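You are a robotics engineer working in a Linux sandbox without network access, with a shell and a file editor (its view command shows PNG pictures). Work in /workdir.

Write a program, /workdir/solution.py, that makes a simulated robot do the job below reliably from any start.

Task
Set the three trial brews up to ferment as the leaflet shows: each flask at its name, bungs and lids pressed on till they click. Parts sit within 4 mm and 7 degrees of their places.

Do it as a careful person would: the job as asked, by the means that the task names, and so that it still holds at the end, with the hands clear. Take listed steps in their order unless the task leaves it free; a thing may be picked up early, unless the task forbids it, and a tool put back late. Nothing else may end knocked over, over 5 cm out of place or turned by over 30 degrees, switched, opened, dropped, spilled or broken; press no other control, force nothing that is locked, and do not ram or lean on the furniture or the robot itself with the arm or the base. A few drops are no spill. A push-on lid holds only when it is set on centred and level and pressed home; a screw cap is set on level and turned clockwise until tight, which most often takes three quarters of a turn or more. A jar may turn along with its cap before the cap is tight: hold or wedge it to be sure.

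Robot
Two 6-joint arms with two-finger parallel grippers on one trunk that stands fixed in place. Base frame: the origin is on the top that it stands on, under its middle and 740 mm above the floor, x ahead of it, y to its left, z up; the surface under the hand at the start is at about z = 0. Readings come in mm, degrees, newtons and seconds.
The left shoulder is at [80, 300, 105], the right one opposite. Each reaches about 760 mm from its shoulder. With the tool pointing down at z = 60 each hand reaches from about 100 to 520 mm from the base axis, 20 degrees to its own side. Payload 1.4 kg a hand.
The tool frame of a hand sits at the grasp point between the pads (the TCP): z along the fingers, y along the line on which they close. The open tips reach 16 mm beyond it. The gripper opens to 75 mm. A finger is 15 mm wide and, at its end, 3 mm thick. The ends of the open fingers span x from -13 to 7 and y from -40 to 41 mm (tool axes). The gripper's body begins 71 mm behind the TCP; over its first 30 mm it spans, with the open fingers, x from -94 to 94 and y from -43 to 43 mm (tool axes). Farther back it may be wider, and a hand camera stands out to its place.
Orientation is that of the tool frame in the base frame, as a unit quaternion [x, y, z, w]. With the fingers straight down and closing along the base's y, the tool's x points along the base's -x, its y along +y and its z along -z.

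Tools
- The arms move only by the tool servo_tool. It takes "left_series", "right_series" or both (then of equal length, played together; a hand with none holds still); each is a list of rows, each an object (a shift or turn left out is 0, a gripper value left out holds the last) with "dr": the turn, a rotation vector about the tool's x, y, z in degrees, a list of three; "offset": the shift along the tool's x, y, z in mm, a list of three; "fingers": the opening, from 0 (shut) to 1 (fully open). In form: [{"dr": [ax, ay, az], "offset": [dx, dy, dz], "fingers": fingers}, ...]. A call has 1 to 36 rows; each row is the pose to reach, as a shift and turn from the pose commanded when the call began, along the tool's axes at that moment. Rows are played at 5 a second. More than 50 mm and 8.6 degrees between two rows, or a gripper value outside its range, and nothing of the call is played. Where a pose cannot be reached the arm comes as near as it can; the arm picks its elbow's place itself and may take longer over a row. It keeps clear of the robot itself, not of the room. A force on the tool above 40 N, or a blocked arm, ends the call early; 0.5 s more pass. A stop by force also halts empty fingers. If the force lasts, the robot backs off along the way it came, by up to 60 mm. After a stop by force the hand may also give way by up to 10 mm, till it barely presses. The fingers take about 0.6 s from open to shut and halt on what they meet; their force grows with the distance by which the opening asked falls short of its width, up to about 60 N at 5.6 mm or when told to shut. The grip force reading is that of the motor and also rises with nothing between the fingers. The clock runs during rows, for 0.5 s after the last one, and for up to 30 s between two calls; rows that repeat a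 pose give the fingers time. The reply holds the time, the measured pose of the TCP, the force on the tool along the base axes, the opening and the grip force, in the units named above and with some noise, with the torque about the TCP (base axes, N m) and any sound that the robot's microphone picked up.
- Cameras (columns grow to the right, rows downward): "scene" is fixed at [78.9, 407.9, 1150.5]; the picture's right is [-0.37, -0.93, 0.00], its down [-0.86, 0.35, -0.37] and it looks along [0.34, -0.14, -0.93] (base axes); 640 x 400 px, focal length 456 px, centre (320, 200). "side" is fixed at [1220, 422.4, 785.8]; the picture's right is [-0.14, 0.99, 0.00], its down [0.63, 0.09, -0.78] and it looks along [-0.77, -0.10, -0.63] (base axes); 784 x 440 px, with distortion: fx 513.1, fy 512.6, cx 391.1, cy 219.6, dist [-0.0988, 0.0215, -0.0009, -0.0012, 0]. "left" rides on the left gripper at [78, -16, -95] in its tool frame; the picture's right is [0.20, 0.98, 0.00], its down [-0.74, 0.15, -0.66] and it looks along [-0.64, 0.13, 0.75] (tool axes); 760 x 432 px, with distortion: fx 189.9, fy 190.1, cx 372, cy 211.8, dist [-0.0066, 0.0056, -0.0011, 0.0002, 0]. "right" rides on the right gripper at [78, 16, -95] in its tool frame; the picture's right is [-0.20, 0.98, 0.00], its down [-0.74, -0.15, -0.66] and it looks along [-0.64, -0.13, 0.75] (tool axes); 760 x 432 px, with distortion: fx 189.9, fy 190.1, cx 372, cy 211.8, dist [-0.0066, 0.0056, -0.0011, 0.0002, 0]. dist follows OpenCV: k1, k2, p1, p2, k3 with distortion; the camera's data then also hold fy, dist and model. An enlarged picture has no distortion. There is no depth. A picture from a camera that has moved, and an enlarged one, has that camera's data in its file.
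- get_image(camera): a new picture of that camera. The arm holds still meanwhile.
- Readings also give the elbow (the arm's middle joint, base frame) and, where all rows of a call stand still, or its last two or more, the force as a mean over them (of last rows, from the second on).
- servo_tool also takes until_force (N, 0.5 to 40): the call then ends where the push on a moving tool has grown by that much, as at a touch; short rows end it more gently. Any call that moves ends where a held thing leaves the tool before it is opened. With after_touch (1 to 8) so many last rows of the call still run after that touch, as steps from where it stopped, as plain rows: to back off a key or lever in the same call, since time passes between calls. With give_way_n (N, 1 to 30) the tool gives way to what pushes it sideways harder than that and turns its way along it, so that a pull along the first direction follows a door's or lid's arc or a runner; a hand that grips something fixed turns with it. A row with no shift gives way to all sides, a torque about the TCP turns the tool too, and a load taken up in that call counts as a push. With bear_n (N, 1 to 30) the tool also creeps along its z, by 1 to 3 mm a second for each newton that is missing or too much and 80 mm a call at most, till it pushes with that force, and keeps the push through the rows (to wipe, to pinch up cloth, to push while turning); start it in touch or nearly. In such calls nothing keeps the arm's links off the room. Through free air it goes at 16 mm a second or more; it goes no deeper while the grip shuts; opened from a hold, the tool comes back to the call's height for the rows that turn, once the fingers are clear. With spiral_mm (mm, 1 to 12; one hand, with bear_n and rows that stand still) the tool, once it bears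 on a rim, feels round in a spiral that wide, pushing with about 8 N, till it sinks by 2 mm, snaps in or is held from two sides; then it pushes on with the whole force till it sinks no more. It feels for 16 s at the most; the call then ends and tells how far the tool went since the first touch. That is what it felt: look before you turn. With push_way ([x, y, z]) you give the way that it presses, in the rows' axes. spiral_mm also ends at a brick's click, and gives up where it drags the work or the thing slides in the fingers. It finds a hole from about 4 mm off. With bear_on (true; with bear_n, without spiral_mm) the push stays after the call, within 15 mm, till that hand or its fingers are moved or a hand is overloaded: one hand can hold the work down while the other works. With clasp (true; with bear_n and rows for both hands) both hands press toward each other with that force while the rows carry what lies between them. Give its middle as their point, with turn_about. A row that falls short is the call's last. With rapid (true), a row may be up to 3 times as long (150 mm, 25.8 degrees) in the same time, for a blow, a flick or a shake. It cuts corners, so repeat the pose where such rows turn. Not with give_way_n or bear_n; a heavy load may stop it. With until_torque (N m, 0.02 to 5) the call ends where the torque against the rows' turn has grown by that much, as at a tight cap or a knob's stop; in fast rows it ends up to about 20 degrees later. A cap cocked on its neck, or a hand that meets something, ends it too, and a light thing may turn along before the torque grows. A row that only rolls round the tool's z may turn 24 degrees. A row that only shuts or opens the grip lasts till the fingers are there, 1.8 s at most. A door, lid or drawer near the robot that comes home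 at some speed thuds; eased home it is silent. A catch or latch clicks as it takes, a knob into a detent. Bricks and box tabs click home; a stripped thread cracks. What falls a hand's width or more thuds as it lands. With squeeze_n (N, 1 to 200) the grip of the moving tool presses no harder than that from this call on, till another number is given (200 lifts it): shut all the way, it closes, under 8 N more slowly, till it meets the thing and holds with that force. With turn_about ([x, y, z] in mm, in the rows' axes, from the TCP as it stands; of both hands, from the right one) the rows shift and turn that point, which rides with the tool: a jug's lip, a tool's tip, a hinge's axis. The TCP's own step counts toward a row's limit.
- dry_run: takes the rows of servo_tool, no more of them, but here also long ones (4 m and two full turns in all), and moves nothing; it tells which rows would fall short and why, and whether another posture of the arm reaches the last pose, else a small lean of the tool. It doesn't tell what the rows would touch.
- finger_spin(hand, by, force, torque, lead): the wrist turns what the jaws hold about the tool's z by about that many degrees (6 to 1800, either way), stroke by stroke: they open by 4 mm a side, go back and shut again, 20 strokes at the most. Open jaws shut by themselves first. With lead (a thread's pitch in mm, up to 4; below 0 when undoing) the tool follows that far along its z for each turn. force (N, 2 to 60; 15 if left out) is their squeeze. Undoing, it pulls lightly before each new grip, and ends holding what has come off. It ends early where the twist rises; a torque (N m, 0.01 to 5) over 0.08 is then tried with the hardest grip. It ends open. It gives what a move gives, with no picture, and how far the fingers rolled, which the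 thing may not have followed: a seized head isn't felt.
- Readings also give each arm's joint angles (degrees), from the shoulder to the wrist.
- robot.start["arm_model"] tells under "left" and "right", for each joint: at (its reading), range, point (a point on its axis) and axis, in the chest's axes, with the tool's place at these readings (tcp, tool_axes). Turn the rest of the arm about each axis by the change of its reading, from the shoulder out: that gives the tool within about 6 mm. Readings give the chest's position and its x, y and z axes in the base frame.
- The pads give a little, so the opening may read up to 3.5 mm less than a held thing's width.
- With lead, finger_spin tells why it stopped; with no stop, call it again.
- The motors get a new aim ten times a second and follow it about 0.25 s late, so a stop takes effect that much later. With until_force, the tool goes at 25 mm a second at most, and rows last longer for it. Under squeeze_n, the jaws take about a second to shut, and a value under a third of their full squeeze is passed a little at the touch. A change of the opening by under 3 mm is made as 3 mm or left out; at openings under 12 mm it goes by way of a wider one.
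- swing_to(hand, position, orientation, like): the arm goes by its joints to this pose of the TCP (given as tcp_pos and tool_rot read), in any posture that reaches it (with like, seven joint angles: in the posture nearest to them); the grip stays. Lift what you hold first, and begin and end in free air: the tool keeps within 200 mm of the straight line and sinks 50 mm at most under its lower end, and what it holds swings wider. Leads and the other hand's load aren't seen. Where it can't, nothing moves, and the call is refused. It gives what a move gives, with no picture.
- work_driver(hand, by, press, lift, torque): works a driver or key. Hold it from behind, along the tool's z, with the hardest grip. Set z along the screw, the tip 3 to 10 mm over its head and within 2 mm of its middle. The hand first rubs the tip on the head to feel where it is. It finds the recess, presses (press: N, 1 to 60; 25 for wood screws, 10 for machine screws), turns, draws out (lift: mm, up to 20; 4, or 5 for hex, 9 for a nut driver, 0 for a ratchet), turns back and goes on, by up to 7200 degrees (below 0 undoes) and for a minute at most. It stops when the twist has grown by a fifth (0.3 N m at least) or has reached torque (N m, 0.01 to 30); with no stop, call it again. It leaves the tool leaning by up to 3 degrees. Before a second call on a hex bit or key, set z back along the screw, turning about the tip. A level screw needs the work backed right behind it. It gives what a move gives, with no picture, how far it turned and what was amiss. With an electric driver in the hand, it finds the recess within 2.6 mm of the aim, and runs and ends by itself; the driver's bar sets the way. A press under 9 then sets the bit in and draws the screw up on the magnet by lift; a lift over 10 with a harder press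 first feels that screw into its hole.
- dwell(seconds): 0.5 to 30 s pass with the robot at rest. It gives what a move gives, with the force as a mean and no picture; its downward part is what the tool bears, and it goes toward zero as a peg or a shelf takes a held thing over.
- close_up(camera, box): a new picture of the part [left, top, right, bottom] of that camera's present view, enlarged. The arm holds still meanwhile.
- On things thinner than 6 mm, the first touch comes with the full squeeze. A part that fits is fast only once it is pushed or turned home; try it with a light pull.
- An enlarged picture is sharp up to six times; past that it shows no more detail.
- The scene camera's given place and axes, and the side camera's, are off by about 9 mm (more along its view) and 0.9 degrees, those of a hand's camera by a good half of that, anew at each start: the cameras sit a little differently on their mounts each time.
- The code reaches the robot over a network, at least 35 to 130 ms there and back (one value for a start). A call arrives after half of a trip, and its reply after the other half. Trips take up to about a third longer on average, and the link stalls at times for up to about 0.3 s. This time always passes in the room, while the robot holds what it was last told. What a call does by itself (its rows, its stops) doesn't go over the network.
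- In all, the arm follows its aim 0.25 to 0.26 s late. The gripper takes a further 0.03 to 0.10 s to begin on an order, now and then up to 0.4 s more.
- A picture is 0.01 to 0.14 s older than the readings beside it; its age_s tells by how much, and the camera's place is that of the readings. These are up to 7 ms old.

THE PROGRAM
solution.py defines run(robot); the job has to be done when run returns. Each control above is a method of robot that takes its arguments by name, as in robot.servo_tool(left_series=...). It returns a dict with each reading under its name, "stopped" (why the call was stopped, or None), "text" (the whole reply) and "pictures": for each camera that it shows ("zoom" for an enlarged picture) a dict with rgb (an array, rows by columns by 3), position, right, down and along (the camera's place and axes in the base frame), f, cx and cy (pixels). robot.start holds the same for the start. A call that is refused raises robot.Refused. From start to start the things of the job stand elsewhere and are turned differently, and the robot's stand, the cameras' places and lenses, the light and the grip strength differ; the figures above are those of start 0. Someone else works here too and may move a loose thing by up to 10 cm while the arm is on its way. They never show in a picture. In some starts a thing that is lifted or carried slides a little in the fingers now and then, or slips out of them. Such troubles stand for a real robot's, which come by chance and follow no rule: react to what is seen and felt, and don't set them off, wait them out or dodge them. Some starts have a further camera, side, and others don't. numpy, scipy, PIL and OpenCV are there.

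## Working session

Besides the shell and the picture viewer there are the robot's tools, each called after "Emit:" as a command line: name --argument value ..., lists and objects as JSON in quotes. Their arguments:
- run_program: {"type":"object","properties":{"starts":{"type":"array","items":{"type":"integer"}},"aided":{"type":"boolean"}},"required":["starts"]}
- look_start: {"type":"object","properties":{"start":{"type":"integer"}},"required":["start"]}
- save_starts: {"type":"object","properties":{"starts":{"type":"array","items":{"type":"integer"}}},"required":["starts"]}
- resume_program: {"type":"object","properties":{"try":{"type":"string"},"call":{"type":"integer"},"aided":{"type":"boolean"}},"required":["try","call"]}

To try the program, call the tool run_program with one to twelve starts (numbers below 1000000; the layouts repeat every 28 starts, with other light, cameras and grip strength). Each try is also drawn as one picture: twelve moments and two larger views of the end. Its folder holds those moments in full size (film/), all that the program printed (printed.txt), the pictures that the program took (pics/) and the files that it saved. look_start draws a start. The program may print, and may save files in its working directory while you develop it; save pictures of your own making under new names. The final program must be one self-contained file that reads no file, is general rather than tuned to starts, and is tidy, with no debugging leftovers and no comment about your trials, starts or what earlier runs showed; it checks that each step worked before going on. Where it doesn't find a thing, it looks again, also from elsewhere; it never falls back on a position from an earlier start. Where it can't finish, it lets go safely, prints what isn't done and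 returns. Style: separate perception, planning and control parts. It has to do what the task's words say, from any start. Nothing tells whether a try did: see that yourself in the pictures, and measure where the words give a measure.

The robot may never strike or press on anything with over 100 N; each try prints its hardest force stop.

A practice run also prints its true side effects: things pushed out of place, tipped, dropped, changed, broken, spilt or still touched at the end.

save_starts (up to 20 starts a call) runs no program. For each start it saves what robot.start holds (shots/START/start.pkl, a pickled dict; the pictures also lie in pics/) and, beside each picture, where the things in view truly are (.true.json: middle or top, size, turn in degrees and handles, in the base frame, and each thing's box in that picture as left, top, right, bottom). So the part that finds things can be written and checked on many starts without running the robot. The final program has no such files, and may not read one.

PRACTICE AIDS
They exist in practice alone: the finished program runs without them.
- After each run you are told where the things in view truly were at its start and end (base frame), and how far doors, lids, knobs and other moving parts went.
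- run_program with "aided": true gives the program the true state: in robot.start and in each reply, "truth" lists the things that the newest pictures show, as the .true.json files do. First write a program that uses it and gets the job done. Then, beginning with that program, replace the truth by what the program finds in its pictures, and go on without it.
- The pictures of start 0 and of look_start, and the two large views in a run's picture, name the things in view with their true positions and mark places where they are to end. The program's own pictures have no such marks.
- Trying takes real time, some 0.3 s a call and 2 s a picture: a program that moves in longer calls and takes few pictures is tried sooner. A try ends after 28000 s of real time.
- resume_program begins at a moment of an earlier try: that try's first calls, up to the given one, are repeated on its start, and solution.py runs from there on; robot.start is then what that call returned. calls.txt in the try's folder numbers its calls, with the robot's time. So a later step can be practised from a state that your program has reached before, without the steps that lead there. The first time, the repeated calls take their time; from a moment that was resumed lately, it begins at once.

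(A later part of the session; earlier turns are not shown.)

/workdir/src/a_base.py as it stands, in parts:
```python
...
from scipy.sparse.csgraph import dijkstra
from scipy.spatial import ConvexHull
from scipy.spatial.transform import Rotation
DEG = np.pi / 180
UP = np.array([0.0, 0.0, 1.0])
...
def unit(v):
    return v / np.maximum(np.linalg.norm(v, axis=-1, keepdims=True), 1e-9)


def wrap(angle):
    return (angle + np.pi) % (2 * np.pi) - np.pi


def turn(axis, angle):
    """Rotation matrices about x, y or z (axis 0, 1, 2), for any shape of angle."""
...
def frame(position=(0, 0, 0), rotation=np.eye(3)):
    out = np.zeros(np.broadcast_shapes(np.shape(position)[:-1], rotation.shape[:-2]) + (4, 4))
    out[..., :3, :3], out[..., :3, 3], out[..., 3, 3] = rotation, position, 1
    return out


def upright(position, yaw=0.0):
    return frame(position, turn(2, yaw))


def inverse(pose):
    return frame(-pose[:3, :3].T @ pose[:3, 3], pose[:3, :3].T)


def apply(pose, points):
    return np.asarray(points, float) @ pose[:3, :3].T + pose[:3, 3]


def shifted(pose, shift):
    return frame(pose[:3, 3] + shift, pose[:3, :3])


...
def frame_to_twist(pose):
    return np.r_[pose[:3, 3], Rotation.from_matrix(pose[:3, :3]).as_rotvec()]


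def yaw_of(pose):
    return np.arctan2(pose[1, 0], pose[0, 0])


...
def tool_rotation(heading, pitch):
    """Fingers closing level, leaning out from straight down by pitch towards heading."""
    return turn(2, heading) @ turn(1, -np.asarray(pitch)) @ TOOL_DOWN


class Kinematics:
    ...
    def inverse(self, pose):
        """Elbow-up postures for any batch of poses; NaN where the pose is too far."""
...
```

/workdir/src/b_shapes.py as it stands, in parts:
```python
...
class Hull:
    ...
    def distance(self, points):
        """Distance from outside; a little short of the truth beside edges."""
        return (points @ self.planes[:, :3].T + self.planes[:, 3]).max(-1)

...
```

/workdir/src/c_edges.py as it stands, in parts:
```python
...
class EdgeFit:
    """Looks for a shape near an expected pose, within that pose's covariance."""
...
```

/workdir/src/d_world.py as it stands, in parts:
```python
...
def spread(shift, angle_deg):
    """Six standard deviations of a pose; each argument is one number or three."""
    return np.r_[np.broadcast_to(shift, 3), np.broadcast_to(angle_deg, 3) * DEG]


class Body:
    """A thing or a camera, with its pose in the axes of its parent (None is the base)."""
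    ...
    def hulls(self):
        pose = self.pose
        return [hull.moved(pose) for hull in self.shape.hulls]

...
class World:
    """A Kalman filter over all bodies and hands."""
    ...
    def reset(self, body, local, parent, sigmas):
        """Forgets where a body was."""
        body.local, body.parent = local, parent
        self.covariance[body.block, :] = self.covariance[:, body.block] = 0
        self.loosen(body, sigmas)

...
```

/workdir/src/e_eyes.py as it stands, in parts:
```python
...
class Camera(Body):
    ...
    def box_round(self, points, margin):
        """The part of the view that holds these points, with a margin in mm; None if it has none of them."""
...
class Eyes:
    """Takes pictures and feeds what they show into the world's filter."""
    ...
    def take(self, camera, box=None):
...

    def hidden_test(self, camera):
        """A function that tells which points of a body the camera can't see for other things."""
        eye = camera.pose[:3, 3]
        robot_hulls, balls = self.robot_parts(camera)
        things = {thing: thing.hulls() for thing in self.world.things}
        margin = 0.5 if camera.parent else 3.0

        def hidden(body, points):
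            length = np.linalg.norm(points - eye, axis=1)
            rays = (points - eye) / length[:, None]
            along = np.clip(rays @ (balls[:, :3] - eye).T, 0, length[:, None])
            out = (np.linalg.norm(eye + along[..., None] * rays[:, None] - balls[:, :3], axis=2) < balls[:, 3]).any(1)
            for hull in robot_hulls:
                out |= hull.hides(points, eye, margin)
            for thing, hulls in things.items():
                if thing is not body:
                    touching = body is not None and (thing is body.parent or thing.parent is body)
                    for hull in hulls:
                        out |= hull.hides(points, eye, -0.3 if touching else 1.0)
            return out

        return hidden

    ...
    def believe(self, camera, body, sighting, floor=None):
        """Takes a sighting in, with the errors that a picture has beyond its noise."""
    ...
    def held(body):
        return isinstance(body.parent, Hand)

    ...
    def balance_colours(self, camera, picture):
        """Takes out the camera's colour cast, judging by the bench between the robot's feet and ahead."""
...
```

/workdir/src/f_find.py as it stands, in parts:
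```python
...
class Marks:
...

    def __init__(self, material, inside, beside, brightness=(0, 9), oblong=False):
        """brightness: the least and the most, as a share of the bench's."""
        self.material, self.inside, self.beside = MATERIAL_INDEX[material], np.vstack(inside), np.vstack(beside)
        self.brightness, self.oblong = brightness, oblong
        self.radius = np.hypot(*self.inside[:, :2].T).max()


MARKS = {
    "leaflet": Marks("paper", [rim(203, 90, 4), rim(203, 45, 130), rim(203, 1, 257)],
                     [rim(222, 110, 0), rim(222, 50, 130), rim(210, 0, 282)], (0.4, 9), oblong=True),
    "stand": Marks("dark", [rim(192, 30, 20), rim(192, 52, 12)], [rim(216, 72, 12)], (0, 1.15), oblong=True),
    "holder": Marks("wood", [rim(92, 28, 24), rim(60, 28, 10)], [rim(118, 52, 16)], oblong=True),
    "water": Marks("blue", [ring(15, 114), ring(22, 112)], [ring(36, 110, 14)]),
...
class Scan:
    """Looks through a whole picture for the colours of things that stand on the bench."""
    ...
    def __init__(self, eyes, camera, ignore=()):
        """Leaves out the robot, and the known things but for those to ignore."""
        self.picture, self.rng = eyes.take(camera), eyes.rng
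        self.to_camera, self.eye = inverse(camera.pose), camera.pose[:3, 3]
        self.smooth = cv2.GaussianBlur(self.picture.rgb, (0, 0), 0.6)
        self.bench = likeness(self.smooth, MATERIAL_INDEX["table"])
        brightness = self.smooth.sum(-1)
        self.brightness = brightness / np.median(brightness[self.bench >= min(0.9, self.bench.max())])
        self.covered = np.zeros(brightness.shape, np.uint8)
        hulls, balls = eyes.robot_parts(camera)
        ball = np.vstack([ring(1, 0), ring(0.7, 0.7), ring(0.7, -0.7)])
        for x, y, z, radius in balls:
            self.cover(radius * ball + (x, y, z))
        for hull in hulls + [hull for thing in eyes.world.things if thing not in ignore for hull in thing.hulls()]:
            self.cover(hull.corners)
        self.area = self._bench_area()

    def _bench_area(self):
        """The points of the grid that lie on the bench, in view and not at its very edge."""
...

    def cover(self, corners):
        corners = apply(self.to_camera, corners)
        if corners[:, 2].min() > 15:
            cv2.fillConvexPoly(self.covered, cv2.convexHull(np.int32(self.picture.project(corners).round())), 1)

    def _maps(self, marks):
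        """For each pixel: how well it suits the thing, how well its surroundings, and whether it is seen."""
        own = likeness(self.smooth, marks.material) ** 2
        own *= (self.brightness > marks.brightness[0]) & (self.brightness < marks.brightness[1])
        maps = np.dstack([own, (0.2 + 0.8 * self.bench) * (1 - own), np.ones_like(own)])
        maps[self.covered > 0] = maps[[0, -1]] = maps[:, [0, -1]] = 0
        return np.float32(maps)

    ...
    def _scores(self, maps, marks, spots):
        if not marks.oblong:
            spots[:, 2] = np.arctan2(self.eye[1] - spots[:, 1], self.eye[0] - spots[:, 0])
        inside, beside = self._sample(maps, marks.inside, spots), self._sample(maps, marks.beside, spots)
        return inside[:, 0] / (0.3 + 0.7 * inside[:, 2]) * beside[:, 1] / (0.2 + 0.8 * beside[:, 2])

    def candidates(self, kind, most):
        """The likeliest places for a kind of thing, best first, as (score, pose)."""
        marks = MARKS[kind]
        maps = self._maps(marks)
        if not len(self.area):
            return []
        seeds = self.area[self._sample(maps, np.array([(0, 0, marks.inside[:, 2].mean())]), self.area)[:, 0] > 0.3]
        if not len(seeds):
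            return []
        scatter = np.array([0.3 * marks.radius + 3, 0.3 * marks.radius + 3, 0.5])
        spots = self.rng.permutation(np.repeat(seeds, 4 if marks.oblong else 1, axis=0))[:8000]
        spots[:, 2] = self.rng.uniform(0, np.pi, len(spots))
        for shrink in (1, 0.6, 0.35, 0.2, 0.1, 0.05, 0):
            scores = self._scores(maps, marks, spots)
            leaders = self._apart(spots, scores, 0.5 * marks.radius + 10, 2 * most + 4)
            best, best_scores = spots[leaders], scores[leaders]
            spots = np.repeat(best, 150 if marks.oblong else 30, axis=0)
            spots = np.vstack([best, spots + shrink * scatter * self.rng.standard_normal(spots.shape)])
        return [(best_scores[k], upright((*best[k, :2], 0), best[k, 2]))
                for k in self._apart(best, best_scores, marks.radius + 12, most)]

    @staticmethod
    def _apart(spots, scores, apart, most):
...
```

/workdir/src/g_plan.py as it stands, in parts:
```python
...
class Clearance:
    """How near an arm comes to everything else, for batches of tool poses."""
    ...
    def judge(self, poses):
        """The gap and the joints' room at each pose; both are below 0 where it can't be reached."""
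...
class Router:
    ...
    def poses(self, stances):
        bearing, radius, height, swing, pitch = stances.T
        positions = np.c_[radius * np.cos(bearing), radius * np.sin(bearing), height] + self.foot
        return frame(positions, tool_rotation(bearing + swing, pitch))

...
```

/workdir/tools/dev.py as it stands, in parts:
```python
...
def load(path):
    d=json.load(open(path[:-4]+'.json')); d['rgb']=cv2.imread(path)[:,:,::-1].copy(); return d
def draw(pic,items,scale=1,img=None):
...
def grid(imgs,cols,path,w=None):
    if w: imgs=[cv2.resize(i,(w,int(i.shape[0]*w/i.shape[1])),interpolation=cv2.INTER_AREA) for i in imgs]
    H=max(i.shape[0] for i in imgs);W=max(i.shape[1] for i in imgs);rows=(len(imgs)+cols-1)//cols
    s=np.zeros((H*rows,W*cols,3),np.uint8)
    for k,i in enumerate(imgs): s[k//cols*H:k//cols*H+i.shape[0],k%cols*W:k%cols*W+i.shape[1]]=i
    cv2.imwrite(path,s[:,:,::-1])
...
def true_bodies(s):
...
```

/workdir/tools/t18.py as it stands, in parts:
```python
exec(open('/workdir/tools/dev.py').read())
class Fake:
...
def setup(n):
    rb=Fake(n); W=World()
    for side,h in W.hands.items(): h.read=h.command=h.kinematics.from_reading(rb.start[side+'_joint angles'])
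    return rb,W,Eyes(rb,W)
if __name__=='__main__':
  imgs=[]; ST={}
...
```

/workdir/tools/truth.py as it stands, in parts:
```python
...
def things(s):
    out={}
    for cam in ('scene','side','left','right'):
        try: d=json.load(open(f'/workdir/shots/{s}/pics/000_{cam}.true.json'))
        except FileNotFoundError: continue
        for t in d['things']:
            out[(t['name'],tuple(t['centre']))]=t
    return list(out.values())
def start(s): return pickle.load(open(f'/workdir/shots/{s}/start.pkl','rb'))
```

View /workdir/out/a.png

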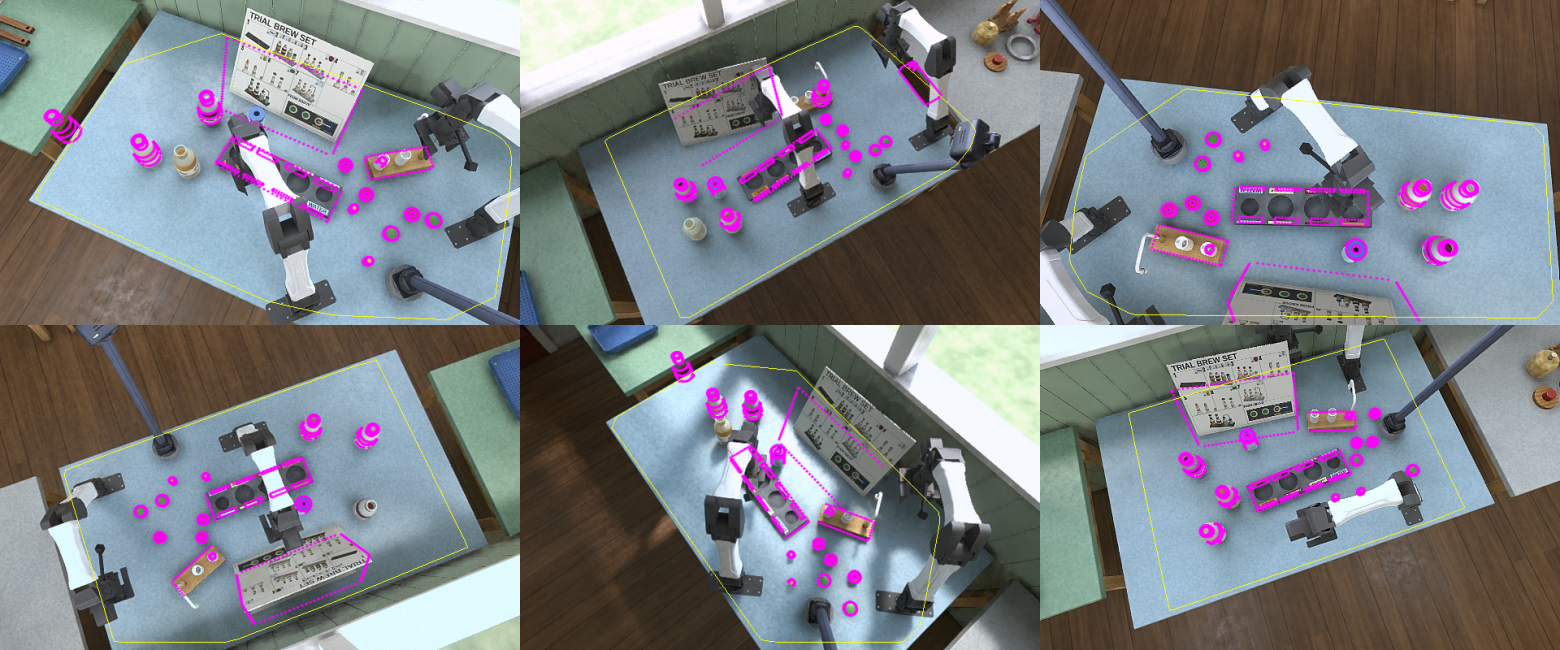

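```bash
cd /workdir && python3 - <<'EOF'
p='src/f_find.py'; s=open(p).read()
s=s.replace('''    def __init__(self, material, inside, beside, brightness=(0, 9), oblong=False):
        """brightness: the least and the most, as a share of the bench's."""
''','''    def __init__(self, material, inside, beside, brightness=(0, 9), oblong=False, bench=0.8):
        """brightness: the least and the most, as a share of the bench's; bench: how much it counts beside it."""
''')
s=s.replace("self.brightness, self.oblong = brightness, oblong","self.brightness, self.oblong, self.bench = brightness, oblong, bench")
s=s.replace("(0.4, 9), oblong=True)","(0.4, 9), oblong=True, bench=0)")
s=s.replace("(0.2 + 0.8 * self.bench) * (1 - own)","(1 - marks.bench * (1 - self.bench)) * (1 - own)")
s=s.replace("        return inside[:, 0] / (0.3 + 0.7 * inside[:, 2]) * beside[:, 1] / (0.2 + 0.8 * beside[:, 2])\n",
"""        scores = inside[:, 0] / (0.3 + 0.7 * inside[:, 2]) * beside[:, 1] / (0.2 + 0.8 * beside[:, 2])
        return scores * np.isfinite(self.tree.query(spots[:, :2], distance_upper_bound=0.4 * marks.radius + 8)[0])
""")
s=s.replace("        self.area = self._bench_area()\n","        self.area = self._bench_area()\n        self.tree = KDTree(self.area[:, :2])\n")
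s+='''class Finder:
    """Puts the things of the job into the world, and finds those again that have left their place."""

    COUNTS = {"stand": 1, "holder": 1, "bung": 3, "lid": 2, "float": 2, "water": 1, "leaflet": 1,
              "plum": 1, "cider": 1, "ginger": 1, "cup": 2, "tube": 1}
    ON_BENCH = spread((60, 60, 0.3), (0.1, 0.1, 30))

    def __init__(self, eyes):
        self.eyes, self.world = eyes, eyes.world

    def missing(self):
        return [kind for kind, count in self.COUNTS.items() if len(self.world.all(kind)) < count]

    def search(self, camera):
        """Adds what the camera shows of the things that are still missing."""
        scan = Scan(self.eyes, camera)
        for kind in [kind for kind in self.missing() if kind in MARKS]:
            for score, pose in scan.candidates(kind, self.COUNTS[kind] + 2):
                if score < 0.15 or kind not in self.missing():
                    break
                found, sighting = self._confirm(camera, BREWS if kind in BREWS else (kind,), pose)
                if found in self.missing() and not self._occupied(found, camera.pose @ sighting.pose):
                    thing = self.world.add(Body(found, pose), self.ON_BENCH)
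                    self.world.things.append(thing)
                    self._stand_at(thing, camera, sighting)
                    for hull in thing.hulls():
                        scan.cover(hull.corners)
        if self.world.all("holder"):
            self._search_holder(camera, self.world.one("holder"))

    def find_again(self, thing, camera):
        """Looks for a thing on the bench, beginning near where it was."""
        riders = [other for other in self.world.things if thing in (other, other.parent)]
        found = [pose for score, pose in Scan(self.eyes, camera, riders).candidates(thing.kind, 4) if score > 0.15]
        for pose in sorted(found, key=lambda pose: np.linalg.norm(pose[:2, 3] - thing.pose[:2, 3])):
            kind, sighting = self._confirm(camera, BREWS if thing.kind in BREWS else (thing.kind,), pose, riders)
            if kind == thing.kind and not self._occupied(kind, camera.pose @ sighting.pose, riders):
                self._stand_at(thing, camera, sighting)
                return True
        return False

    def _stand_at(self, thing, camera, sighting):
        pose = camera.pose @ sighting.pose
        self.world.reset(thing, upright(pose[:3, 3] * (1, 1, 0), yaw_of(pose)), None, self.ON_BENCH)
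        self.eyes.believe(camera, thing, sighting)

    def _occupied(self, kind, pose, ignore=()):
        foot = apply(pose, SHAPES[kind].middle * (1, 1, 0) + (0, 0, 6))
        return any(hull.distance(foot) < 0 for thing in self.world.things if thing not in ignore
                   and thing.kind != "leaflet" for hull in thing.hulls())

    def _fit(self, camera, picture, kind, pose, sigmas, ignore=()):
        hidden, view = self.eyes.hidden_test(camera, ignore), camera.pose
        return EdgeFit(picture, SHAPES[kind], inverse(view) @ pose, np.diag(sigmas ** 2),
                       lambda points: hidden(None, apply(view, points)), self.eyes.rng).best()

    def _confirm(self, camera, kinds, pose, ignore=()):
        """Which of some kinds a close-up shows near a pose, and its sighting; (None, None) if none."""
        marks = MARKS[kinds[0]]
        slack = 3 + 0.1 * marks.radius
        box = camera.box_round(apply(pose, SHAPES[kinds[0]].corners), 3 * slack)
        if box is None:
            return None, None
        picture, sigmas = self.eyes.take(camera, box), spread((slack, slack, 10), (1.2, 1.2, 4))
        fits = [(kind, self._fit(camera, picture, kind, pose @ upright((0, 0, 0), yaw), sigmas, ignore))
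                for kind in kinds for yaw in ((0, np.pi) if marks.oblong else (0,))]
        fits = [(kind, sighting) for kind, sighting in fits if sighting and sighting.quality > Eyes.GOOD]
        return max(fits, key=lambda fit: fit[1].quality, default=(None, None))

    def _search_holder(self, camera, holder):
        """The cups stand in their seats, and the tube in its socket, turned any way."""
        wanted = [("cup", [upright(seat)]) for seat in CUP_SEATS]
        wanted.append(("tube", [upright(TUBE_SEAT, yaw) for yaw in np.arange(12) * np.pi / 6]))
        for kind, guesses in wanted:
            if any(np.linalg.norm(thing.local[:3, 3] - guesses[0][:3, 3]) < 20 for thing in self.world.all(kind)):
                continue
            corners = np.concatenate([apply(holder.pose @ guess, SHAPES[kind].corners) for guess in guesses])
            picture = self.eyes.close_up(camera, [holder], corners)
            if picture is None:
                continue
            fits = [self._fit(camera, picture, kind, holder.pose @ guess, spread(2.5, (1.5, 1.5, 12)))
                    for guess in guesses]
            best = max(filter(None, fits), key=lambda fit: fit.quality * min(fit.count, 70), default=None)
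            if best is not None and best.quality > Eyes.GOOD:
                local = upright(guesses[0][:3, 3], yaw_of(inverse(holder.pose) @ camera.pose @ best.pose))
                thing = self.world.add(Body(kind, local, holder), spread((0.7, 0.7, 0.5), (1, 1, 5)))
                self.world.things.append(thing)
                self.eyes.believe(camera, thing, best)


'''
open(p,'w').write(s)
p='src/a_base.py'; s=open(p).read()
s=s.replace("from scipy.spatial import ConvexHull","from scipy.spatial import ConvexHull, KDTree")
open(p,'w').write(s)
p='src/e_eyes.py'; s=open(p).read()
s=s.replace("def hidden_test(self, camera):","def hidden_test(self, camera, ignore=()):").replace("things = {thing: thing.hulls() for thing in self.world.things}","things = {thing: thing.hulls() for thing in self.world.things if thing not in ignore}")
open(p,'w').write(s)
EOF
python3 tools/t18.py 0 1 5 11 12 27
cat > tools/t20.py <<'EOF'
exec(open('/workdir/tools/t18.py').read().split("if __name__")[0])
def close_up(s,camera,box):
    d=dict(s.start['pictures'][camera]); k=min(3,640/(box[2]-box[0]),400/(box[3]-box[1]))
    d['rgb']=cv2.warpAffine(d['rgb'],np.array([[k,0,k*(.5-box[0])-.5],[0,k,k*(.5-box[1])-.5]]),(int(k*(box[2]-box[0])),int(k*(box[3]-box[1]))),flags=cv2.INTER_CUBIC)
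    d['cx']=(d['cx']-box[0])*k; d['cy']=(d['cy']-box[1])*k; d['f']*=k; s.n+=1
    return {'pictures':{'zoom':d}}
Fake.close_up=close_up; Fake.n=0
imgs=[]; OUT={}
for n in range(28):
    rb,W,E=setup(n); cam=E.cameras['scene']; E.balance_colours(cam,E.take(cam)); t=time.time(); F=Finder(E); F.search(cam); B=true_bodies(n)
    bad=[]
    for b in W.things:
        T=[T for k,T in B if k==b.kind]
        if T:
            T=min(T,key=lambda T:np.linalg.norm(T[:2,3]-b.pose[:2,3])); d=np.linalg.norm(T[:2,3]-b.pose[:2,3]); y=np.degrees(wrap(yaw_of(T)-yaw_of(b.pose)))
            if d>42 or (b.kind in('stand','holder','tube') and abs(y)>6): bad.append((b.kind,int(d),int(y)))
    print(n,'missing',F.missing(),'bad',bad,rb.n,round(time.time()-t))
    imgs.append(draw(E.take(cam),[(b.shape,inverse(cam.pose)@b.pose,(255,0,255)) for b in W.things]))
    OUT[n]=[(b.kind,b.pose) for b in W.things]
pickle.dump(OUT,open('out/found.pkl','wb'))
grid([imgs[i] for i in map(int,sys.argv[1:])],3,'out/a.png',w=520)
EOF
python3 tools/t20.py 0 1 5 11 12 27
```

```text
 0  cid 49!403; 1  lea 50!46 cid 45!649 gin 85!134; 2  cid 52!412; 3  sta 40!88 cid 51!400; 4  plu 17!49 cid 54!408; 5 ; 6  cid 64!450; 7  wat 13!227 cid 58!457 gin 82!152; 8  cid 53!478; 9  cid 51!386;10  sta 36!276 cid 62!1015 gin 88!123 flo 29!277;11  plu 14!66;12  cid 49!379;13  cid 67!429;14  sta 35!350 cid 58!1016;15  cid 59!465;16  cid 45!438;17  cid 65!379;18  cid 52!482 flo 25!555;19  cid 57!428 flo 25!434;20  cid 62!1028 gin 80!149;21  cid 49!922 gin 79!165;22  cid 67!961 gin 86!111;23  cid 48!448 gin 84!139;24  sta 45!353 cid 58!992 gin 81!121;25  cid 63!558;26  cid 52!432;27 ;leaflet true [0.35 0.42 0.47] false [0.35 0.39 0.5 ]
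stand true [0.44 0.48 0.53] false [0.37 0.44 0.45]
holder true [0.59 0.78 0.82] false [0.36 0.4  0.59]
water true [0.1  0.23 0.95] false [0.2  0.24 0.25]
plum true [0.08 0.19 0.5 ] false [0.14 0.21 0.24]
cider true [0.53 0.55 0.58] false [0.52 0.62 0.67]
ginger true [0.57 0.66 0.77] false [0.67 0.85 0.88]
bung true [0.01 0.87 0.95] false [0.02 0.04 0.04]
lid true [0.08 0.93 0.98] false [0.31 0.38 0.4 ]
float true [0.   0.92 1.  ] false [0.24 0.3  0.38]
0 missing ['stand', 'holder', 'lid', 'cider', 'cup', 'tube'] bad [] 22 4
1 missing ['stand', 'holder', 'bung', 'lid', 'float', 'water', 'plum', 'cider', 'ginger', 'cup', 'tube'] bad [('bung', 69, 123), ('leaflet', 65, 179)] 27 4
2 missing ['holder', 'bung', 'lid', 'float', 'water', 'plum', 'cider', 'ginger', 'cup', 'tube'] bad [('stand', 43, 0), ('bung', 47, 125)] 22 3
3 missing ['holder', 'bung', 'lid', 'float', 'cider', 'cup', 'tube'] bad [] 21 3
4 missing ['holder', 'bung', 'lid', 'float', 'leaflet', 'plum', 'cider', 'cup', 'tube'] bad [('ginger', 249, -19)] 23 4
5 missing ['stand', 'holder', 'float', 'water', 'leaflet', 'plum', 'cider', 'ginger', 'cup', 'tube'] bad [] 30 5
6 missing ['holder', 'bung', 'lid', 'float', 'cider', 'cup', 'tube'] bad [] 23 3
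7 missing ['stand', 'holder', 'bung', 'lid', 'float', 'water', 'plum', 'cider', 'ginger', 'cup', 'tube'] bad [('bung', 103, 125)] 26 5
8 missing ['holder', 'bung', 'lid', 'float', 'cider', 'cup', 'tube'] bad [] 24 4
9 missing ['holder', 'bung', 'lid', 'float', 'plum', 'cider', 'cup', 'tube'] bad [] 22 4
10 missing ['stand', 'holder', 'bung', 'lid', 'float', 'plum', 'cider', 'cup', 'tube'] bad [('ginger', 118, 93)] 25 5
11 missing ['stand', 'holder', 'bung', 'lid', 'float', 'water', 'cider', 'cup', 'tube'] bad [('leaflet', 248, 53), ('plum', 367, -73)] 25 4
12 missing ['stand', 'holder', 'bung', 'lid', 'float', 'water', 'plum', 'cider', 'ginger', 'cup', 'tube'] bad [('bung', 62, 48)] 27 5
13 missing ['stand', 'holder', 'bung', 'lid', 'float', 'plum', 'cider', 'ginger', 'cup', 'tube'] bad [('bung', 58, 110), ('water', 54, 41)] 25 5
14 missing ['stand', 'holder', 'bung', 'lid', 'float', 'water', 'plum', 'cider', 'ginger', 'cup', 'tube'] bad [('bung', 78, 89)] 27 5
15 missing ['holder', 'bung', 'lid', 'float', 'water', 'cider', 'cup', 'tube'] bad [] 24 4
16 missing ['stand', 'holder', 'bung', 'lid', 'float', 'water', 'leaflet', 'plum', 'cider', 'ginger', 'cup', 'tube'] bad [('bung', 47, -169)] 28 5
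17 missing ['holder', 'bung', 'lid', 'float', 'plum', 'cider', 'ginger', 'cup', 'tube'] bad [('stand', 68, 0), ('bung', 67, 162), ('water', 44, 35)] 24 4
18 missing ['stand', 'holder', 'bung', 'lid', 'float', 'water', 'plum', 'cider', 'ginger', 'cup', 'tube'] bad [('bung', 84, 94)] 28 5
19 missing ['stand', 'holder', 'bung', 'lid', 'float', 'water', 'cider', 'ginger', 'cup', 'tube'] bad [('plum', 382, 63)] 30 5
20 missing ['holder', 'float', 'water', 'plum', 'cider', 'ginger', 'cup', 'tube'] bad [('stand', 43, 0), ('bung', 45, 72)] 23 5
21 missing ['stand', 'holder', 'bung', 'lid', 'float', 'water', 'leaflet', 'plum', 'cider', 'cup', 'tube'] bad [] 30 5
22 missing ['stand', 'holder', 'float', 'water', 'plum', 'cider', 'ginger', 'cup', 'tube'] bad [] 27 5
23 missing ['stand', 'holder', 'bung', 'lid', 'float', 'plum', 'cider', 'ginger', 'cup', 'tube'] bad [('bung', 62, 131), ('water', 66, 41)] 26 4
24 missing ['stand', 'holder', 'bung', 'lid', 'float', 'water', 'plum', 'cider', 'ginger', 'cup', 'tube'] bad [('bung', 72, 158)] 28 4
25 missing ['holder', 'bung', 'lid', 'float', 'cider', 'cup', 'tube'] bad [] 22 3
26 missing ['holder', 'lid', 'float', 'plum', 'cider', 'ginger', 'cup', 'tube'] bad [('stand', 50, 0), ('bung', 50, 127), ('bung', 50, 121), ('bung', 50, 91), ('water', 47, 68)] 24 3
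27 missing ['stand', 'holder', 'cup', 'tube'] bad [('leaflet', 43, -179)] 21 3
```

```bash
cd /workdir && cat > tools/t21.py <<'EOF'
exec(open('/workdir/tools/t20.py').read().split("imgs=[]")[0])
n=int(sys.argv[1]); rb,W,E=setup(n); cam=E.cameras['scene']; E.balance_colours(cam,E.take(cam)); F=Finder(E); imgs=[]
fit=F._fit
def f(camera,picture,kind,pose,sigmas,ignore=()):
    s=fit(camera,picture,kind,pose,sigmas,ignore); print(kind,None if s is None else (round(s.quality,2),s.count),end='; ')
    if s is not None: imgs.append(cv2.resize(draw(picture,[(SHAPES[kind],inverse(cam.pose)@pose,(255,255,0)),(SHAPES[kind],s.pose,(255,0,255))]),(320,200)))
    return s
F._fit=f; F.search(cam); grid(imgs[:16],4,'out/a.png'); print(frame_to_twist(inverse(cam.mount)@cam.local))
EOF
python3 tools/t21.py 0
```

```text
stand (np.float64(0.1), 223); stand (np.float64(0.14), 239); stand (np.float64(0.12), 213); stand (np.float64(0.16), 238); stand (np.float64(0.07), 243); stand (np.float64(0.07), 238); holder (np.float64(0.1), 105); holder (np.float64(0.13), 77); holder (np.float64(0.1), 74); holder (np.float64(0.05), 68); holder (np.float64(0.02), 110); holder (np.float64(0.14), 110); bung (np.float64(0.61), 96); bung (np.float64(0.68), 92); bung (np.float64(0.62), 93); lid (np.float64(0.45), 78); lid (np.float64(0.35), 74); lid (np.float64(0.15), 81); lid (np.float64(0.13), 80); float (np.float64(0.68), 66); float (np.float64(0.72), 68); water (np.float64(0.54), 76); leaflet (np.float64(0.68), 75); leaflet (np.float64(0.7), 75); cider (np.float64(0.43), 220); plum (np.float64(0.51), 220); ginger (np.float64(0.42), 222); cider (np.float64(0.09), 228); plum (np.float64(0.09), 226); ginger (np.float64(0.11), 224); cider (np.float64(0.1), 227); plum (np.float64(0.1), 226); ginger (np.float64(0.09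), 229); cider (np.float64(0.12), 227); plum (np.float64(0.12), 228); ginger (np.float64(0.12), 230); cider (np.float64(0.43), 218); plum (np.float64(0.43), 218); ginger (np.float64(0.52), 217); [ -0.6   -1.57 -14.4   -0.    -0.     0.  ]
```

View /workdir/out/a.png

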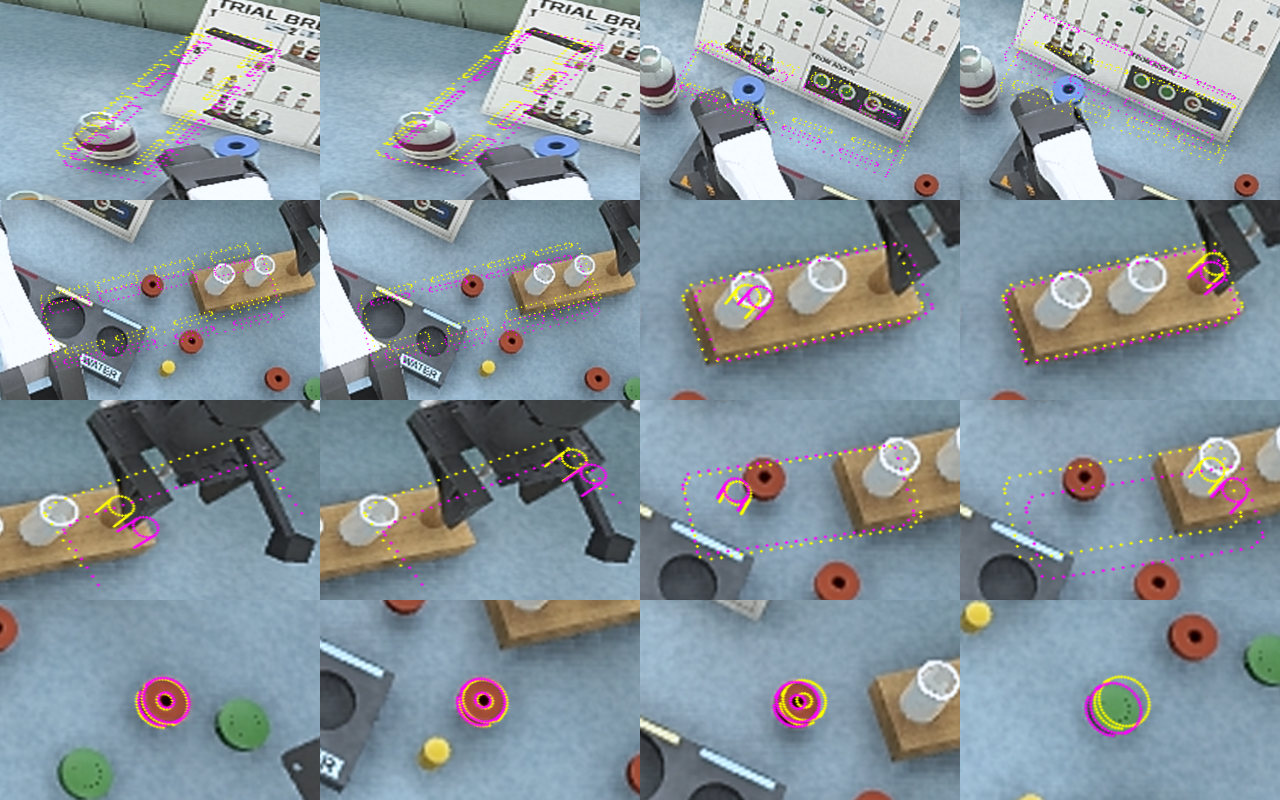

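```bash
cd /workdir && python3 - <<'EOF'
p='src/f_find.py'; s=open(p).read()
s=s.replace('''        """The likeliest places for a kind of thing, best first, as (score, pose)."""
''','''        """The likeliest poses of a kind of thing, in the camera's axes and best first."""
''')
s=s.replace('''        spots = self.rng.permutation(np.repeat(seeds, 4 if marks.oblong else 1, axis=0))[:8000]
        spots[:, 2] = self.rng.uniform(0, np.pi, len(spots))
''','''        spots = self.rng.choice(seeds, min(8 * len(seeds), 20000 if marks.oblong else 5000))
        spots[:, 2] = self.rng.uniform(0, np.pi, len(spots))
        spots += turn(2, spots[:, 2])[..., 0] * marks.radius * self.rng.uniform(-0.8, 0.8, (len(spots), 1))
''')
s=s.replace("2 * most + 4)","2 * most + 8)")
s=s.replace('''        return [(best_scores[k], upright((*best[k, :2], 0), best[k, 2]))
                for k in self._apart(best, best_scores, marks.radius + 12, most)]
''','''        return [self.to_camera @ upright((*best[k, :2], 0), best[k, 2])
                for k in self._apart(best, best_scores, marks.radius + 12, most) if best_scores[k] > 0.12]
''')
s=s.replace('''            for score, pose in scan.candidates(kind, self.COUNTS[kind] + 2):
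                if score < 0.15 or kind not in self.missing():
                    break
                found, sighting = self._confirm(camera, BREWS if kind in BREWS else (kind,), pose)
                if found in self.missing() and not self._occupied(found, camera.pose @ sighting.pose):
                    thing = self.world.add(Body(found, pose), self.ON_BENCH)
''','''            for seen in scan.candidates(kind, self.COUNTS[kind] + 3):
                if kind not in self.missing():
                    break
                found, sighting = self._confirm(camera, kind, camera.pose @ seen)
                if found in self.missing():
                    thing = self.world.add(Body(found, frame()), self.ON_BENCH)
''')
s=s.replace('''                    for hull in thing.hulls():
                        scan.cover(hull.corners)
''','''                    for hull in thing.shape.hulls:
                        scan.cover(apply(sighting.pose, hull.corners))
''')
s=s.replace('''        for x, y, z, radius in balls:
            self.cover(radius * ball + (x, y, z))
''','''        for x, y, z, radius in balls:
            self.cover(apply(self.to_camera, radius * ball + (x, y, z)))
''').replace("            self.cover(hull.corners)\n","            self.cover(apply(self.to_camera, hull.corners))\n")
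s=s.replace('''    def cover(self, corners):
        corners = apply(self.to_camera, corners)
''','''    def cover(self, corners):
        """Leaves out a convex solid, given in the camera's axes."""
''')
s=s.replace('''        found = [pose for score, pose in Scan(self.eyes, camera, riders).candidates(thing.kind, 4) if score > 0.15]
''','''        found = [camera.pose @ seen for seen in Scan(self.eyes, camera, riders).candidates(thing.kind, 4)]
''').replace('''self._confirm(camera, BREWS if thing.kind in BREWS else (thing.kind,), pose, riders)
            if kind == thing.kind and not self._occupied(kind, camera.pose @ sighting.pose, riders):''','''self._confirm(camera, thing.kind, pose, riders)
            if kind == thing.kind:''')
s=s.replace('''    def _confirm(self, camera, kinds, pose, ignore=()):
        """Which of some kinds a close-up shows near a pose, and its sighting; (None, None) if none."""
        marks = MARKS[kinds[0]]
        slack = 3 + 0.1 * marks.radius
        box = camera.box_round(apply(pose, SHAPES[kinds[0]].corners), 3 * slack)
        if box is None:
''','''    def _confirm(self, camera, kind, pose, ignore=()):
        """What a close-up shows where a kind of thing seems to stand: its kind and sighting, or (None, None)."""
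        marks, kinds = MARKS[kind], BREWS if kind in BREWS else (kind,)
        slack = 4 + 0.1 * marks.radius
        box = camera.box_round(apply(pose, SHAPES[kind].corners), 3 * slack)
        if box is None or self._occupied(kind, pose, ignore):
''')
s=s.replace('''        fits = [(kind, sighting) for kind, sighting in fits if sighting and sighting.quality > Eyes.GOOD]
''','''        fits = [(kind, sighting) for kind, sighting in fits if sighting and sighting.quality > Eyes.GOOD
                and not self._occupied(kind, camera.pose @ sighting.pose, ignore)]
''')
open(p,'w').write(s)
EOF
cat > src/h_grips.py <<'EOF'
# ======================================================================================
# PLANNING: where things go, and how they are gripped on the way there
# ======================================================================================

class Hold:
    """How a kind of thing is held."""

    def __init__(self, height, depth, width, squeeze, weight=0.0):
        """height: of the point on its axis that lies depth beyond the TCP; squeeze and weight in N."""
        self.height, self.depth, self.width, self.squeeze, self.weight = height, depth, width, squeeze, weight
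        self.opening = min(width + 26, OPEN)

    def tool(self, heading, pitch):
        """The tool's poses in the thing's axes."""
        rotation = tool_rotation(heading, pitch)
        return frame(self.height * UP - self.depth * rotation[..., 2], rotation)


HOLDS = {
    **{name: Hold(143, 0, 36, 50, weight=4.5) for name in BREWS},
    "water": Hold(108, 0, 52, 40, weight=2.0),
    "bung": Hold(28.5, 6, 38, 20),
    "cup": Hold(62, 0, 34, 12),
    "float": Hold(28, 6, 21, 10),
    "lid": Hold(15, 6, 42, 14),
    "tube": Hold(135, 0, 9.6, 20),
}


class Seat:
    """A place for a thing, in the axes of its base (None is the bench)."""

    def __init__(self, base, position, depth=0.0, drop=0.0, clicks=False, yaw=0.0):
        """depth: how far the thing goes in; drop: how far above its place it is let go."""
        self.base, self.local = base, upright(position, yaw)
        self.depth, self.drop, self.clicks = depth, drop, clicks
        self.hover = depth + (14.0 if base else 30.0)
        self.tip = np.zeros(3)
        self.bases = [base] if base else []

    @property
    def pose(self):
        return self.local if self.base is None else self.base.pose @ self.local


class TubeSeat(Seat):
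    """The tube's short leg goes into a bung, and its long leg into the jar's lid."""

    COLLAR = np.array([TUBE_SPAN, 0, 116])

    def __init__(self, bung, jar):
        super().__init__(bung, (0, 0, bung.shape.height), depth=64)
        self.jar, self.bases, self.tip = jar, [bung, jar], np.array([TUBE_SPAN, 0, 96])

    @property
    def pose(self):
        mouth = super().pose[:3, 3]
        x, y, _ = mouth - apply(self.jar.pose, self.jar.shape.height * UP)
        return upright(mouth, np.arctan2(y, x)) @ frame(-self.COLLAR)


def well_seat(stand, name):
    return Seat(stand, WELLS[name], depth=STAND_TOP - WELLS[name][2])


def bung_seat(flask):
    return Seat(flask, (0, 0, 139), depth=16, clicks=True)


def cup_seat(bung):
    return Seat(bung, (0, 0, 6), depth=22)


def float_seat(cup):
    return Seat(cup, (0, 0, 32), depth=52, drop=39)


def lid_seat(cup):
    return Seat(cup, (0, 0, 74), depth=10, clicks=True)


class Grip:
    """A way to have the tool at a thing, and the shift between there and free air."""

    def __init__(self, heading, pitch, away, score):
        self.heading, self.pitch, self.away, self.score = heading, pitch, away, score


class GripTable:
    """All grips of one hand on a thing at some pose, scored from 0 to 1; below 0 where they can't be had."""

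    PITCHES = np.arange(15, 96, 5) * DEG
    HEADINGS = np.arange(48) * 7.5 * DEG          # in the thing's axes
    AWAYS = ((35, 30), (5, 45), (55, 8))          # back and up
    LEAST_GAP, LEAST_ROOM = 5.0, 2.5 * DEG

    def __init__(self, world, hand, thing, pose, rise, close, places=None):
        """rise: how far the thing must go straight up from there; close: what the fingertips may come up to."""
        hold, places = HOLDS[thing.kind], places or {}
        self.pitch, own_heading = np.meshgrid(self.PITCHES, self.HEADINGS, indexing="ij")
        self.heading = own_heading + yaw_of(pose)
        tools = upright(pose[:3, 3], yaw_of(pose)) @ hold.tool(own_heading, self.pitch)
        x, y, _ = pose[:3, 3] - hand.kinematics.base
        swing = np.abs(wrap(self.heading - np.arctan2(y, x)))
        usable = swing < 95 * DEG
        if thing.kind == "tube":
            usable &= np.cos(own_heading) > -0.45
        standing = Clearance(world, hand, hold.opening, {**places, thing: pose}, (thing, *close))
        lifted = Clearance(world, hand, hold.width, {**places, thing: None}, close)
        merit = self._merit(lifted, shifted(tools, rise * UP), usable)
        merit = np.minimum(merit, self._merit(standing, tools, merit >= 0))
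        back = -turn(2, self.heading)[..., 0]
        aways = np.array([distance * back + height * UP for distance, height in self.AWAYS])
        merits = np.array([self._merit(standing, shifted(tools, away), merit >= 0) - 0.02 * k
                           for k, away in enumerate(aways)])
        self.away = np.take_along_axis(aways, merits.argmax(0)[None, ..., None], 0)[0]
        merit = np.minimum(merit, merits.max(0))
        comfort = 1 - 0.15 * swing - 0.3 * np.abs(self.pitch - 35 * DEG)
        self.score = np.where(merit >= 0, (0.2 + 0.8 * merit) * comfort, -1)

    def _merit(self, clearance, poses, wanted):
        merit = np.full(wanted.shape, -1.0)
        gaps, room = clearance.judge(poses[wanted])
        merit[wanted] = np.minimum(np.minimum((gaps - self.LEAST_GAP) / 15, (room - self.LEAST_ROOM) / (7 * DEG)), 1)
        return merit

    def grip(self, index):
        return Grip(self.heading[index], self.pitch[index], self.away[index], self.score[index])


class Transfer:
    """The best way for one hand to take a thing and set it on a seat, with the same pitch at both ends."""

    def __init__(self, hand, thing, seat, taking, leaving):
        self.hand, self.thing, self.seat = hand, thing, seat
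        takes, leaves = taking.score, leaving.score
        if thing.kind != "tube":
            takes, leaves = takes.max(1, keepdims=True), leaves.max(1, keepdims=True)
        scores = np.minimum(takes, leaves) + 0.2 * np.minimum(takes, leaves).clip(0) * np.maximum(takes, leaves)
        pitch, heading = np.unravel_index(scores.argmax(), scores.shape)
        self.score = scores.max()
        self.take, self.leave = (table.grip((pitch, heading if thing.kind == "tube" else table.score[pitch].argmax()))
                                 for table in (taking, leaving))


class Planner:
    """Chooses hands, grips and orders."""

    GOOD = 0.35

    def __init__(self, world):
        self.world = world

    @staticmethod
    def rise(thing):
        """How far a thing must be lifted to be clear of what it stands in."""
        return {"cup": 40.0, "tube": 80.0}.get(thing.kind, 30.0 if thing.parent is None else 40.0)

    def taking(self, hand, thing, places=None):
        return GripTable(self.world, hand, thing, thing.pose, self.rise(thing), (), places)

    def leaving(self, hand, thing, seat, places=None):
        pose = shifted(seat.pose, seat.drop * UP)
        return GripTable(self.world, hand, thing, pose, seat.hover - seat.drop, seat.bases[:1], places)

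    def direct(self, things, seat, places=None):
        """The best transfer of any of these like things to a seat."""
        transfers = []
        for hand in self.world.hands.values():
            leaving = self.leaving(hand, things[0], seat, places)
            if leaving.score.max() >= 0:
                transfers += [Transfer(hand, thing, seat, self.taking(hand, thing, places), leaving) for thing in things]
            if transfers and max(transfer.score for transfer in transfers) > self.GOOD:
                break
        return max(transfers, key=lambda transfer: transfer.score, default=None)


EOF
python3 - <<'EOF'
p='/workdir/src/a_base.py'; s=open(p).read()
s=s.replace("    return frame(pose[:3, 3] + shift, pose[:3, :3])","    return frame(pose[..., :3, 3] + shift, pose[..., :3, :3])")
open(p,'w').write(s)
EOF
cat > tools/t22.py <<'EOF'
exec(open('/workdir/tools/dev.py').read())
FOUND=pickle.load(open('out/found.pkl','rb'))
def world(n):
    W=World(); B=true_bodies(n); kinds=[k for k,_ in B]
    if 'holder' not in kinds:
        c=[T for k,T in B if k=='cup']; tb=[T for k,T in B if k=='tube'][0]; c.sort(key=lambda T:-np.linalg.norm(T[:2,3]-tb[:2,3])); d=unit(c[1][:3,3]-c[0][:3,3])
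        B.append(('holder',upright((c[1][:3,3]+5*d)*(1,1,0),np.arctan2(d[1],d[0]))))
    if 'leaflet' not in kinds:
        L=[T for k,T in FOUND[n] if k=='leaflet']
        if L: B.append(('leaflet',upright(L[0][:3,3]*(1,1,0),yaw_of(L[0]))))
    for k,T in B: W.things.append(W.add(Body(k,T),spread(1,1)))
    for side,h in W.hands.items(): h.errors[:]=0; h.read=h.command=np.radians([0,-5,-25,-5,0,0])
    W.hands['right'].read=W.hands['right'].command=np.radians([-60 if n!=27 else -170,-5,-25,-5,0,0])
    return W
def put(W,thing,seat): W.reset(thing,seat.pose if seat.base is None else inverse(seat.base.pose)@seat.pose,seat.base,spread(1,1))
if __name__=='__main__':
  for n in map(int,sys.argv[1:]):
    W=world(n); P=Planner(W); t=time.time(); line=f'{n:2d}'
    def do(things,seat):
        global line
        T=P.direct(things,seat)
        if T is None: line+=f' {things[0].kind[:2]}:NONE'; th=things[0]
        else: line+=f" {T.thing.kind[:2]}{'R' if T.hand.side=='right' else ''}:"+(f'{T.score*100:.0f}/{np.degrees(T.take.pitch):.0f}' if T.score>0 else 'XX'); th=T.thing
        put(W,th,seat); return th
    free=lambda k:[b for b in W.all(k) if b.parent is None]
    for v in ('water','ginger','plum','cider'): do(W.all(v),well_seat(W.one('stand'),v))
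    bu={v:do(free('bung'),bung_seat(W.one(v))) for v in BREWS[::-1]}
    cu={v:do(free('cup'),cup_seat(bu[v])) for v in ('plum','cider')}
    for v in cu: do(free('float'),float_seat(cu[v]))
    for v in cu: do(free('lid'),lid_seat(cu[v]))
    do(W.all('tube'),TubeSeat(bu['ginger'],W.one('water')))
    print(line,round(time.time()-t),flush=True)
EOF
export OMP_NUM_THREADS=1 OPENBLAS_NUM_THREADS=1; python3 tools/t22.py $(seq 0 2 27) > out/p0.txt & python3 tools/t22.py $(seq 1 2 27) > out/p1.txt; wait; sort -n out/p0.txt out/p1.txt
```

```text
 0 wa:115/40 gi:93/65 pl:97/60 ci:119/35 bu:119/35 bu:118/35 bu:99/35 cu:114/35 cu:112/45 fl:117/35 fl:110/45 li:119/35 li:105/40 tu:102/55 12
 1 wa:118/35 gi:115/35 pl:116/35 ci:119/35 bu:117/35 bu:113/35 bu:109/35 cu:99/35 cu:118/35 fl:103/45 fl:108/35 li:95/40 li:112/35 tu:87/50 12
 2 wa:75/60 gi:55/85 pl:115/40 ci:115/40 bu:107/35 bu:102/20 bu:69/25 cu:98/35 cu:95/40 fl:110/35 fl:54/35 li:119/35 li:113/35 tu:98/45 12
 3 wa:119/35 gi:40/95 pl:81/80 ci:112/45 bu:119/35 bu:119/35 bu:115/35 cu:98/35 cu:99/40 fl:109/35 fl:XX li:116/35 li:106/40 tu:110/35 12
 4 wa:109/50 gi:105/55 pl:77/85 ci:118/35 bu:119/35 bu:114/35 bu:113/35 cu:90/45 cu:93/45 fl:119/35 fl:97/45 li:113/35 li:103/40 tu:102/40 12
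 5 wa:119/35 gi:97/60 pl:96/65 ci:119/35 bu:113/40 bu:106/35 bu:119/35 cu:101/35 cu:102/50 fl:110/35 fl:59/35 li:110/35 li:108/35 tu:104/40 12
 6 wa:115/40 gi:92/70 pl:92/70 ci:119/35 bu:120/35 bu:116/35 bu:115/35 cu:99/35 cu:96/40 fl:120/35 fl:106/35 li:119/35 li:108/35 tu:98/45 13
 7 wa:112/45 gi:80/85 pl:80/80 ci:112/45 bu:119/35 bu:119/35 bu:93/35 cu:100/35 cu:115/40 fl:112/35 fl:75/40 li:119/35 li:97/40 tu:113/35 13
 8 wa:119/35 gi:81/75 pl:90/65 ci:115/40 bu:120/35 bu:118/35 bu:92/35 cu:97/35 cu:98/45 fl:106/35 fl:78/45 li:119/35 li:101/40 tu:109/35 13
 9 wa:112/45 gi:84/75 pl:79/80 ci:111/45 bu:117/35 bu:114/35 bu:119/35 cu:97/35 cu:97/45 fl:107/40 fl:90/45 li:119/35 li:72/45 tu:111/35 12
10 wa:108/50 gi:58/95 pl:77/85 ci:111/45 bu:120/35 bu:119/35 bu:98/35 cu:108/35 cu:108/45 fl:115/35 fl:102/45 li:119/35 li:72/45 tu:107/45 12
11 wa:119/35 gi:120/35 pl:119/35 ci:119/35 bu:119/35 bu:109/35 bu:93/20 cu:116/35 cu:114/40 fl:114/40 fl:114/35 li:116/40 li:119/35 tu:91/55 13
12 wa:119/35 gi:50/95 pl:90/70 ci:112/45 bu:119/35 bu:107/35 bu:119/35 cu:109/45 cu:111/45 fl:115/35 fl:108/40 li:97/40 li:90/40 tu:110/40 13
13 wa:119/35 gi:86/70 pl:95/65 ci:116/40 bu:119/35 bu:119/35 bu:83/30 cu:96/40 cu:98/45 fl:109/35 fl:94/40 li:119/35 li:115/40 tu:98/45 12
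14 wa:108/50 gi:XX pl:112/45 ci:119/35 bu:120/35 bu:119/35 bu:111/40 cu:96/35 cu:99/50 fl:113/35 fl:94/45 li:115/35 li:107/40 tu:110/35 11
15 wa:112/45 gi:79/80 pl:84/80 ci:115/40 bu:120/35 bu:111/35 bu:75/40 cu:85/45 cu:91/45 fl:120/35 fl:110/40 li:119/35 li:96/40 tu:89/45 11
16 wa:119/35 gi:86/75 pl:85/75 ci:112/45 bu:119/35 bu:117/35 bu:112/35 cu:101/35 cu:115/40 fl:119/35 fl:104/45 li:110/35 li:65/40 tu:112/35 11
17 wa:108/50 gi:88/75 pl:73/90 ci:95/55 bu:120/35 bu:108/35 bu:119/35 cu:93/40 cu:95/50 fl:117/35 fl:95/45 li:118/35 li:74/45 tu:104/40 11
18 wa:105/55 gi:77/70 pl:97/60 ci:115/40 bu:117/35 bu:120/35 bu:112/35 cu:85/45 cu:91/60 fl:47/35 fl:XX li:113/35 li:93/40 tu:94/45 11
19 wa:115/40 gi:101/60 pl:85/75 ci:112/45 bu:119/35 bu:119/35 bu:100/35 cu:115/40 cu:112/45 fl:104/45 fl:XX li:108/35 li:92/40 tu:112/40 11
20 wa:84/60 gi:116/40 pl:82/85 ci:103/50 bu:119/35 bu:119/35 bu:84/30 cu:106/35 cu:107/45 fl:116/35 fl:XX li:109/35 li:92/40 tu:109/35 12
21 wa:115/40 gi:109/45 pl:98/60 ci:119/35 bu:118/35 bu:119/35 bu:118/35 cu:96/35 cu:94/40 fl:112/35 fl:106/40 li:109/35 li:104/35 tu:102/40 12
22 wa:104/45 gi:82/70 pl:86/75 ci:119/35 bu:119/35 bu:98/35 bu:57/35 cu:85/35 cu:115/40 fl:110/35 fl:92/40 li:119/35 li:106/40 tu:107/35 12
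23 wa:75/75 gi:97/60 pl:115/40 ci:119/35 bu:119/35 bu:119/35 bu:118/35 cu:102/35 cu:99/55 fl:115/35 fl:101/35 li:106/35 li:105/35 tu:99/40 13
24 wa:119/35 gi:79/70 pl:89/65 ci:117/35 bu:119/35 bu:104/35 bu:97/35 cu:110/40 cu:107/45 fl:116/35 fl:109/40 li:119/35 li:109/40 tu:110/40 12
25 wa:115/40 gi:112/45 pl:97/60 ci:119/35 bu:119/35 bu:97/35 bu:94/40 cu:101/35 cu:101/45 fl:117/35 fl:71/40 li:119/35 li:104/40 tu:107/40 13
26 wa:119/35 gi:80/80 pl:89/70 ci:112/45 bu:103/35 bu:119/35 bu:103/35 cu:106/35 cu:107/45 fl:112/35 fl:91/45 li:114/35 li:XX tu:112/35 12
27 wa:105/55 gi:83/85 pl:XX ci:86/65 bu:108/30 bu:116/35 bu:XX cu:79/40 cu:85/50 fl:112/40 fl:XX li:105/40 li:XX tu:103/35 10
```

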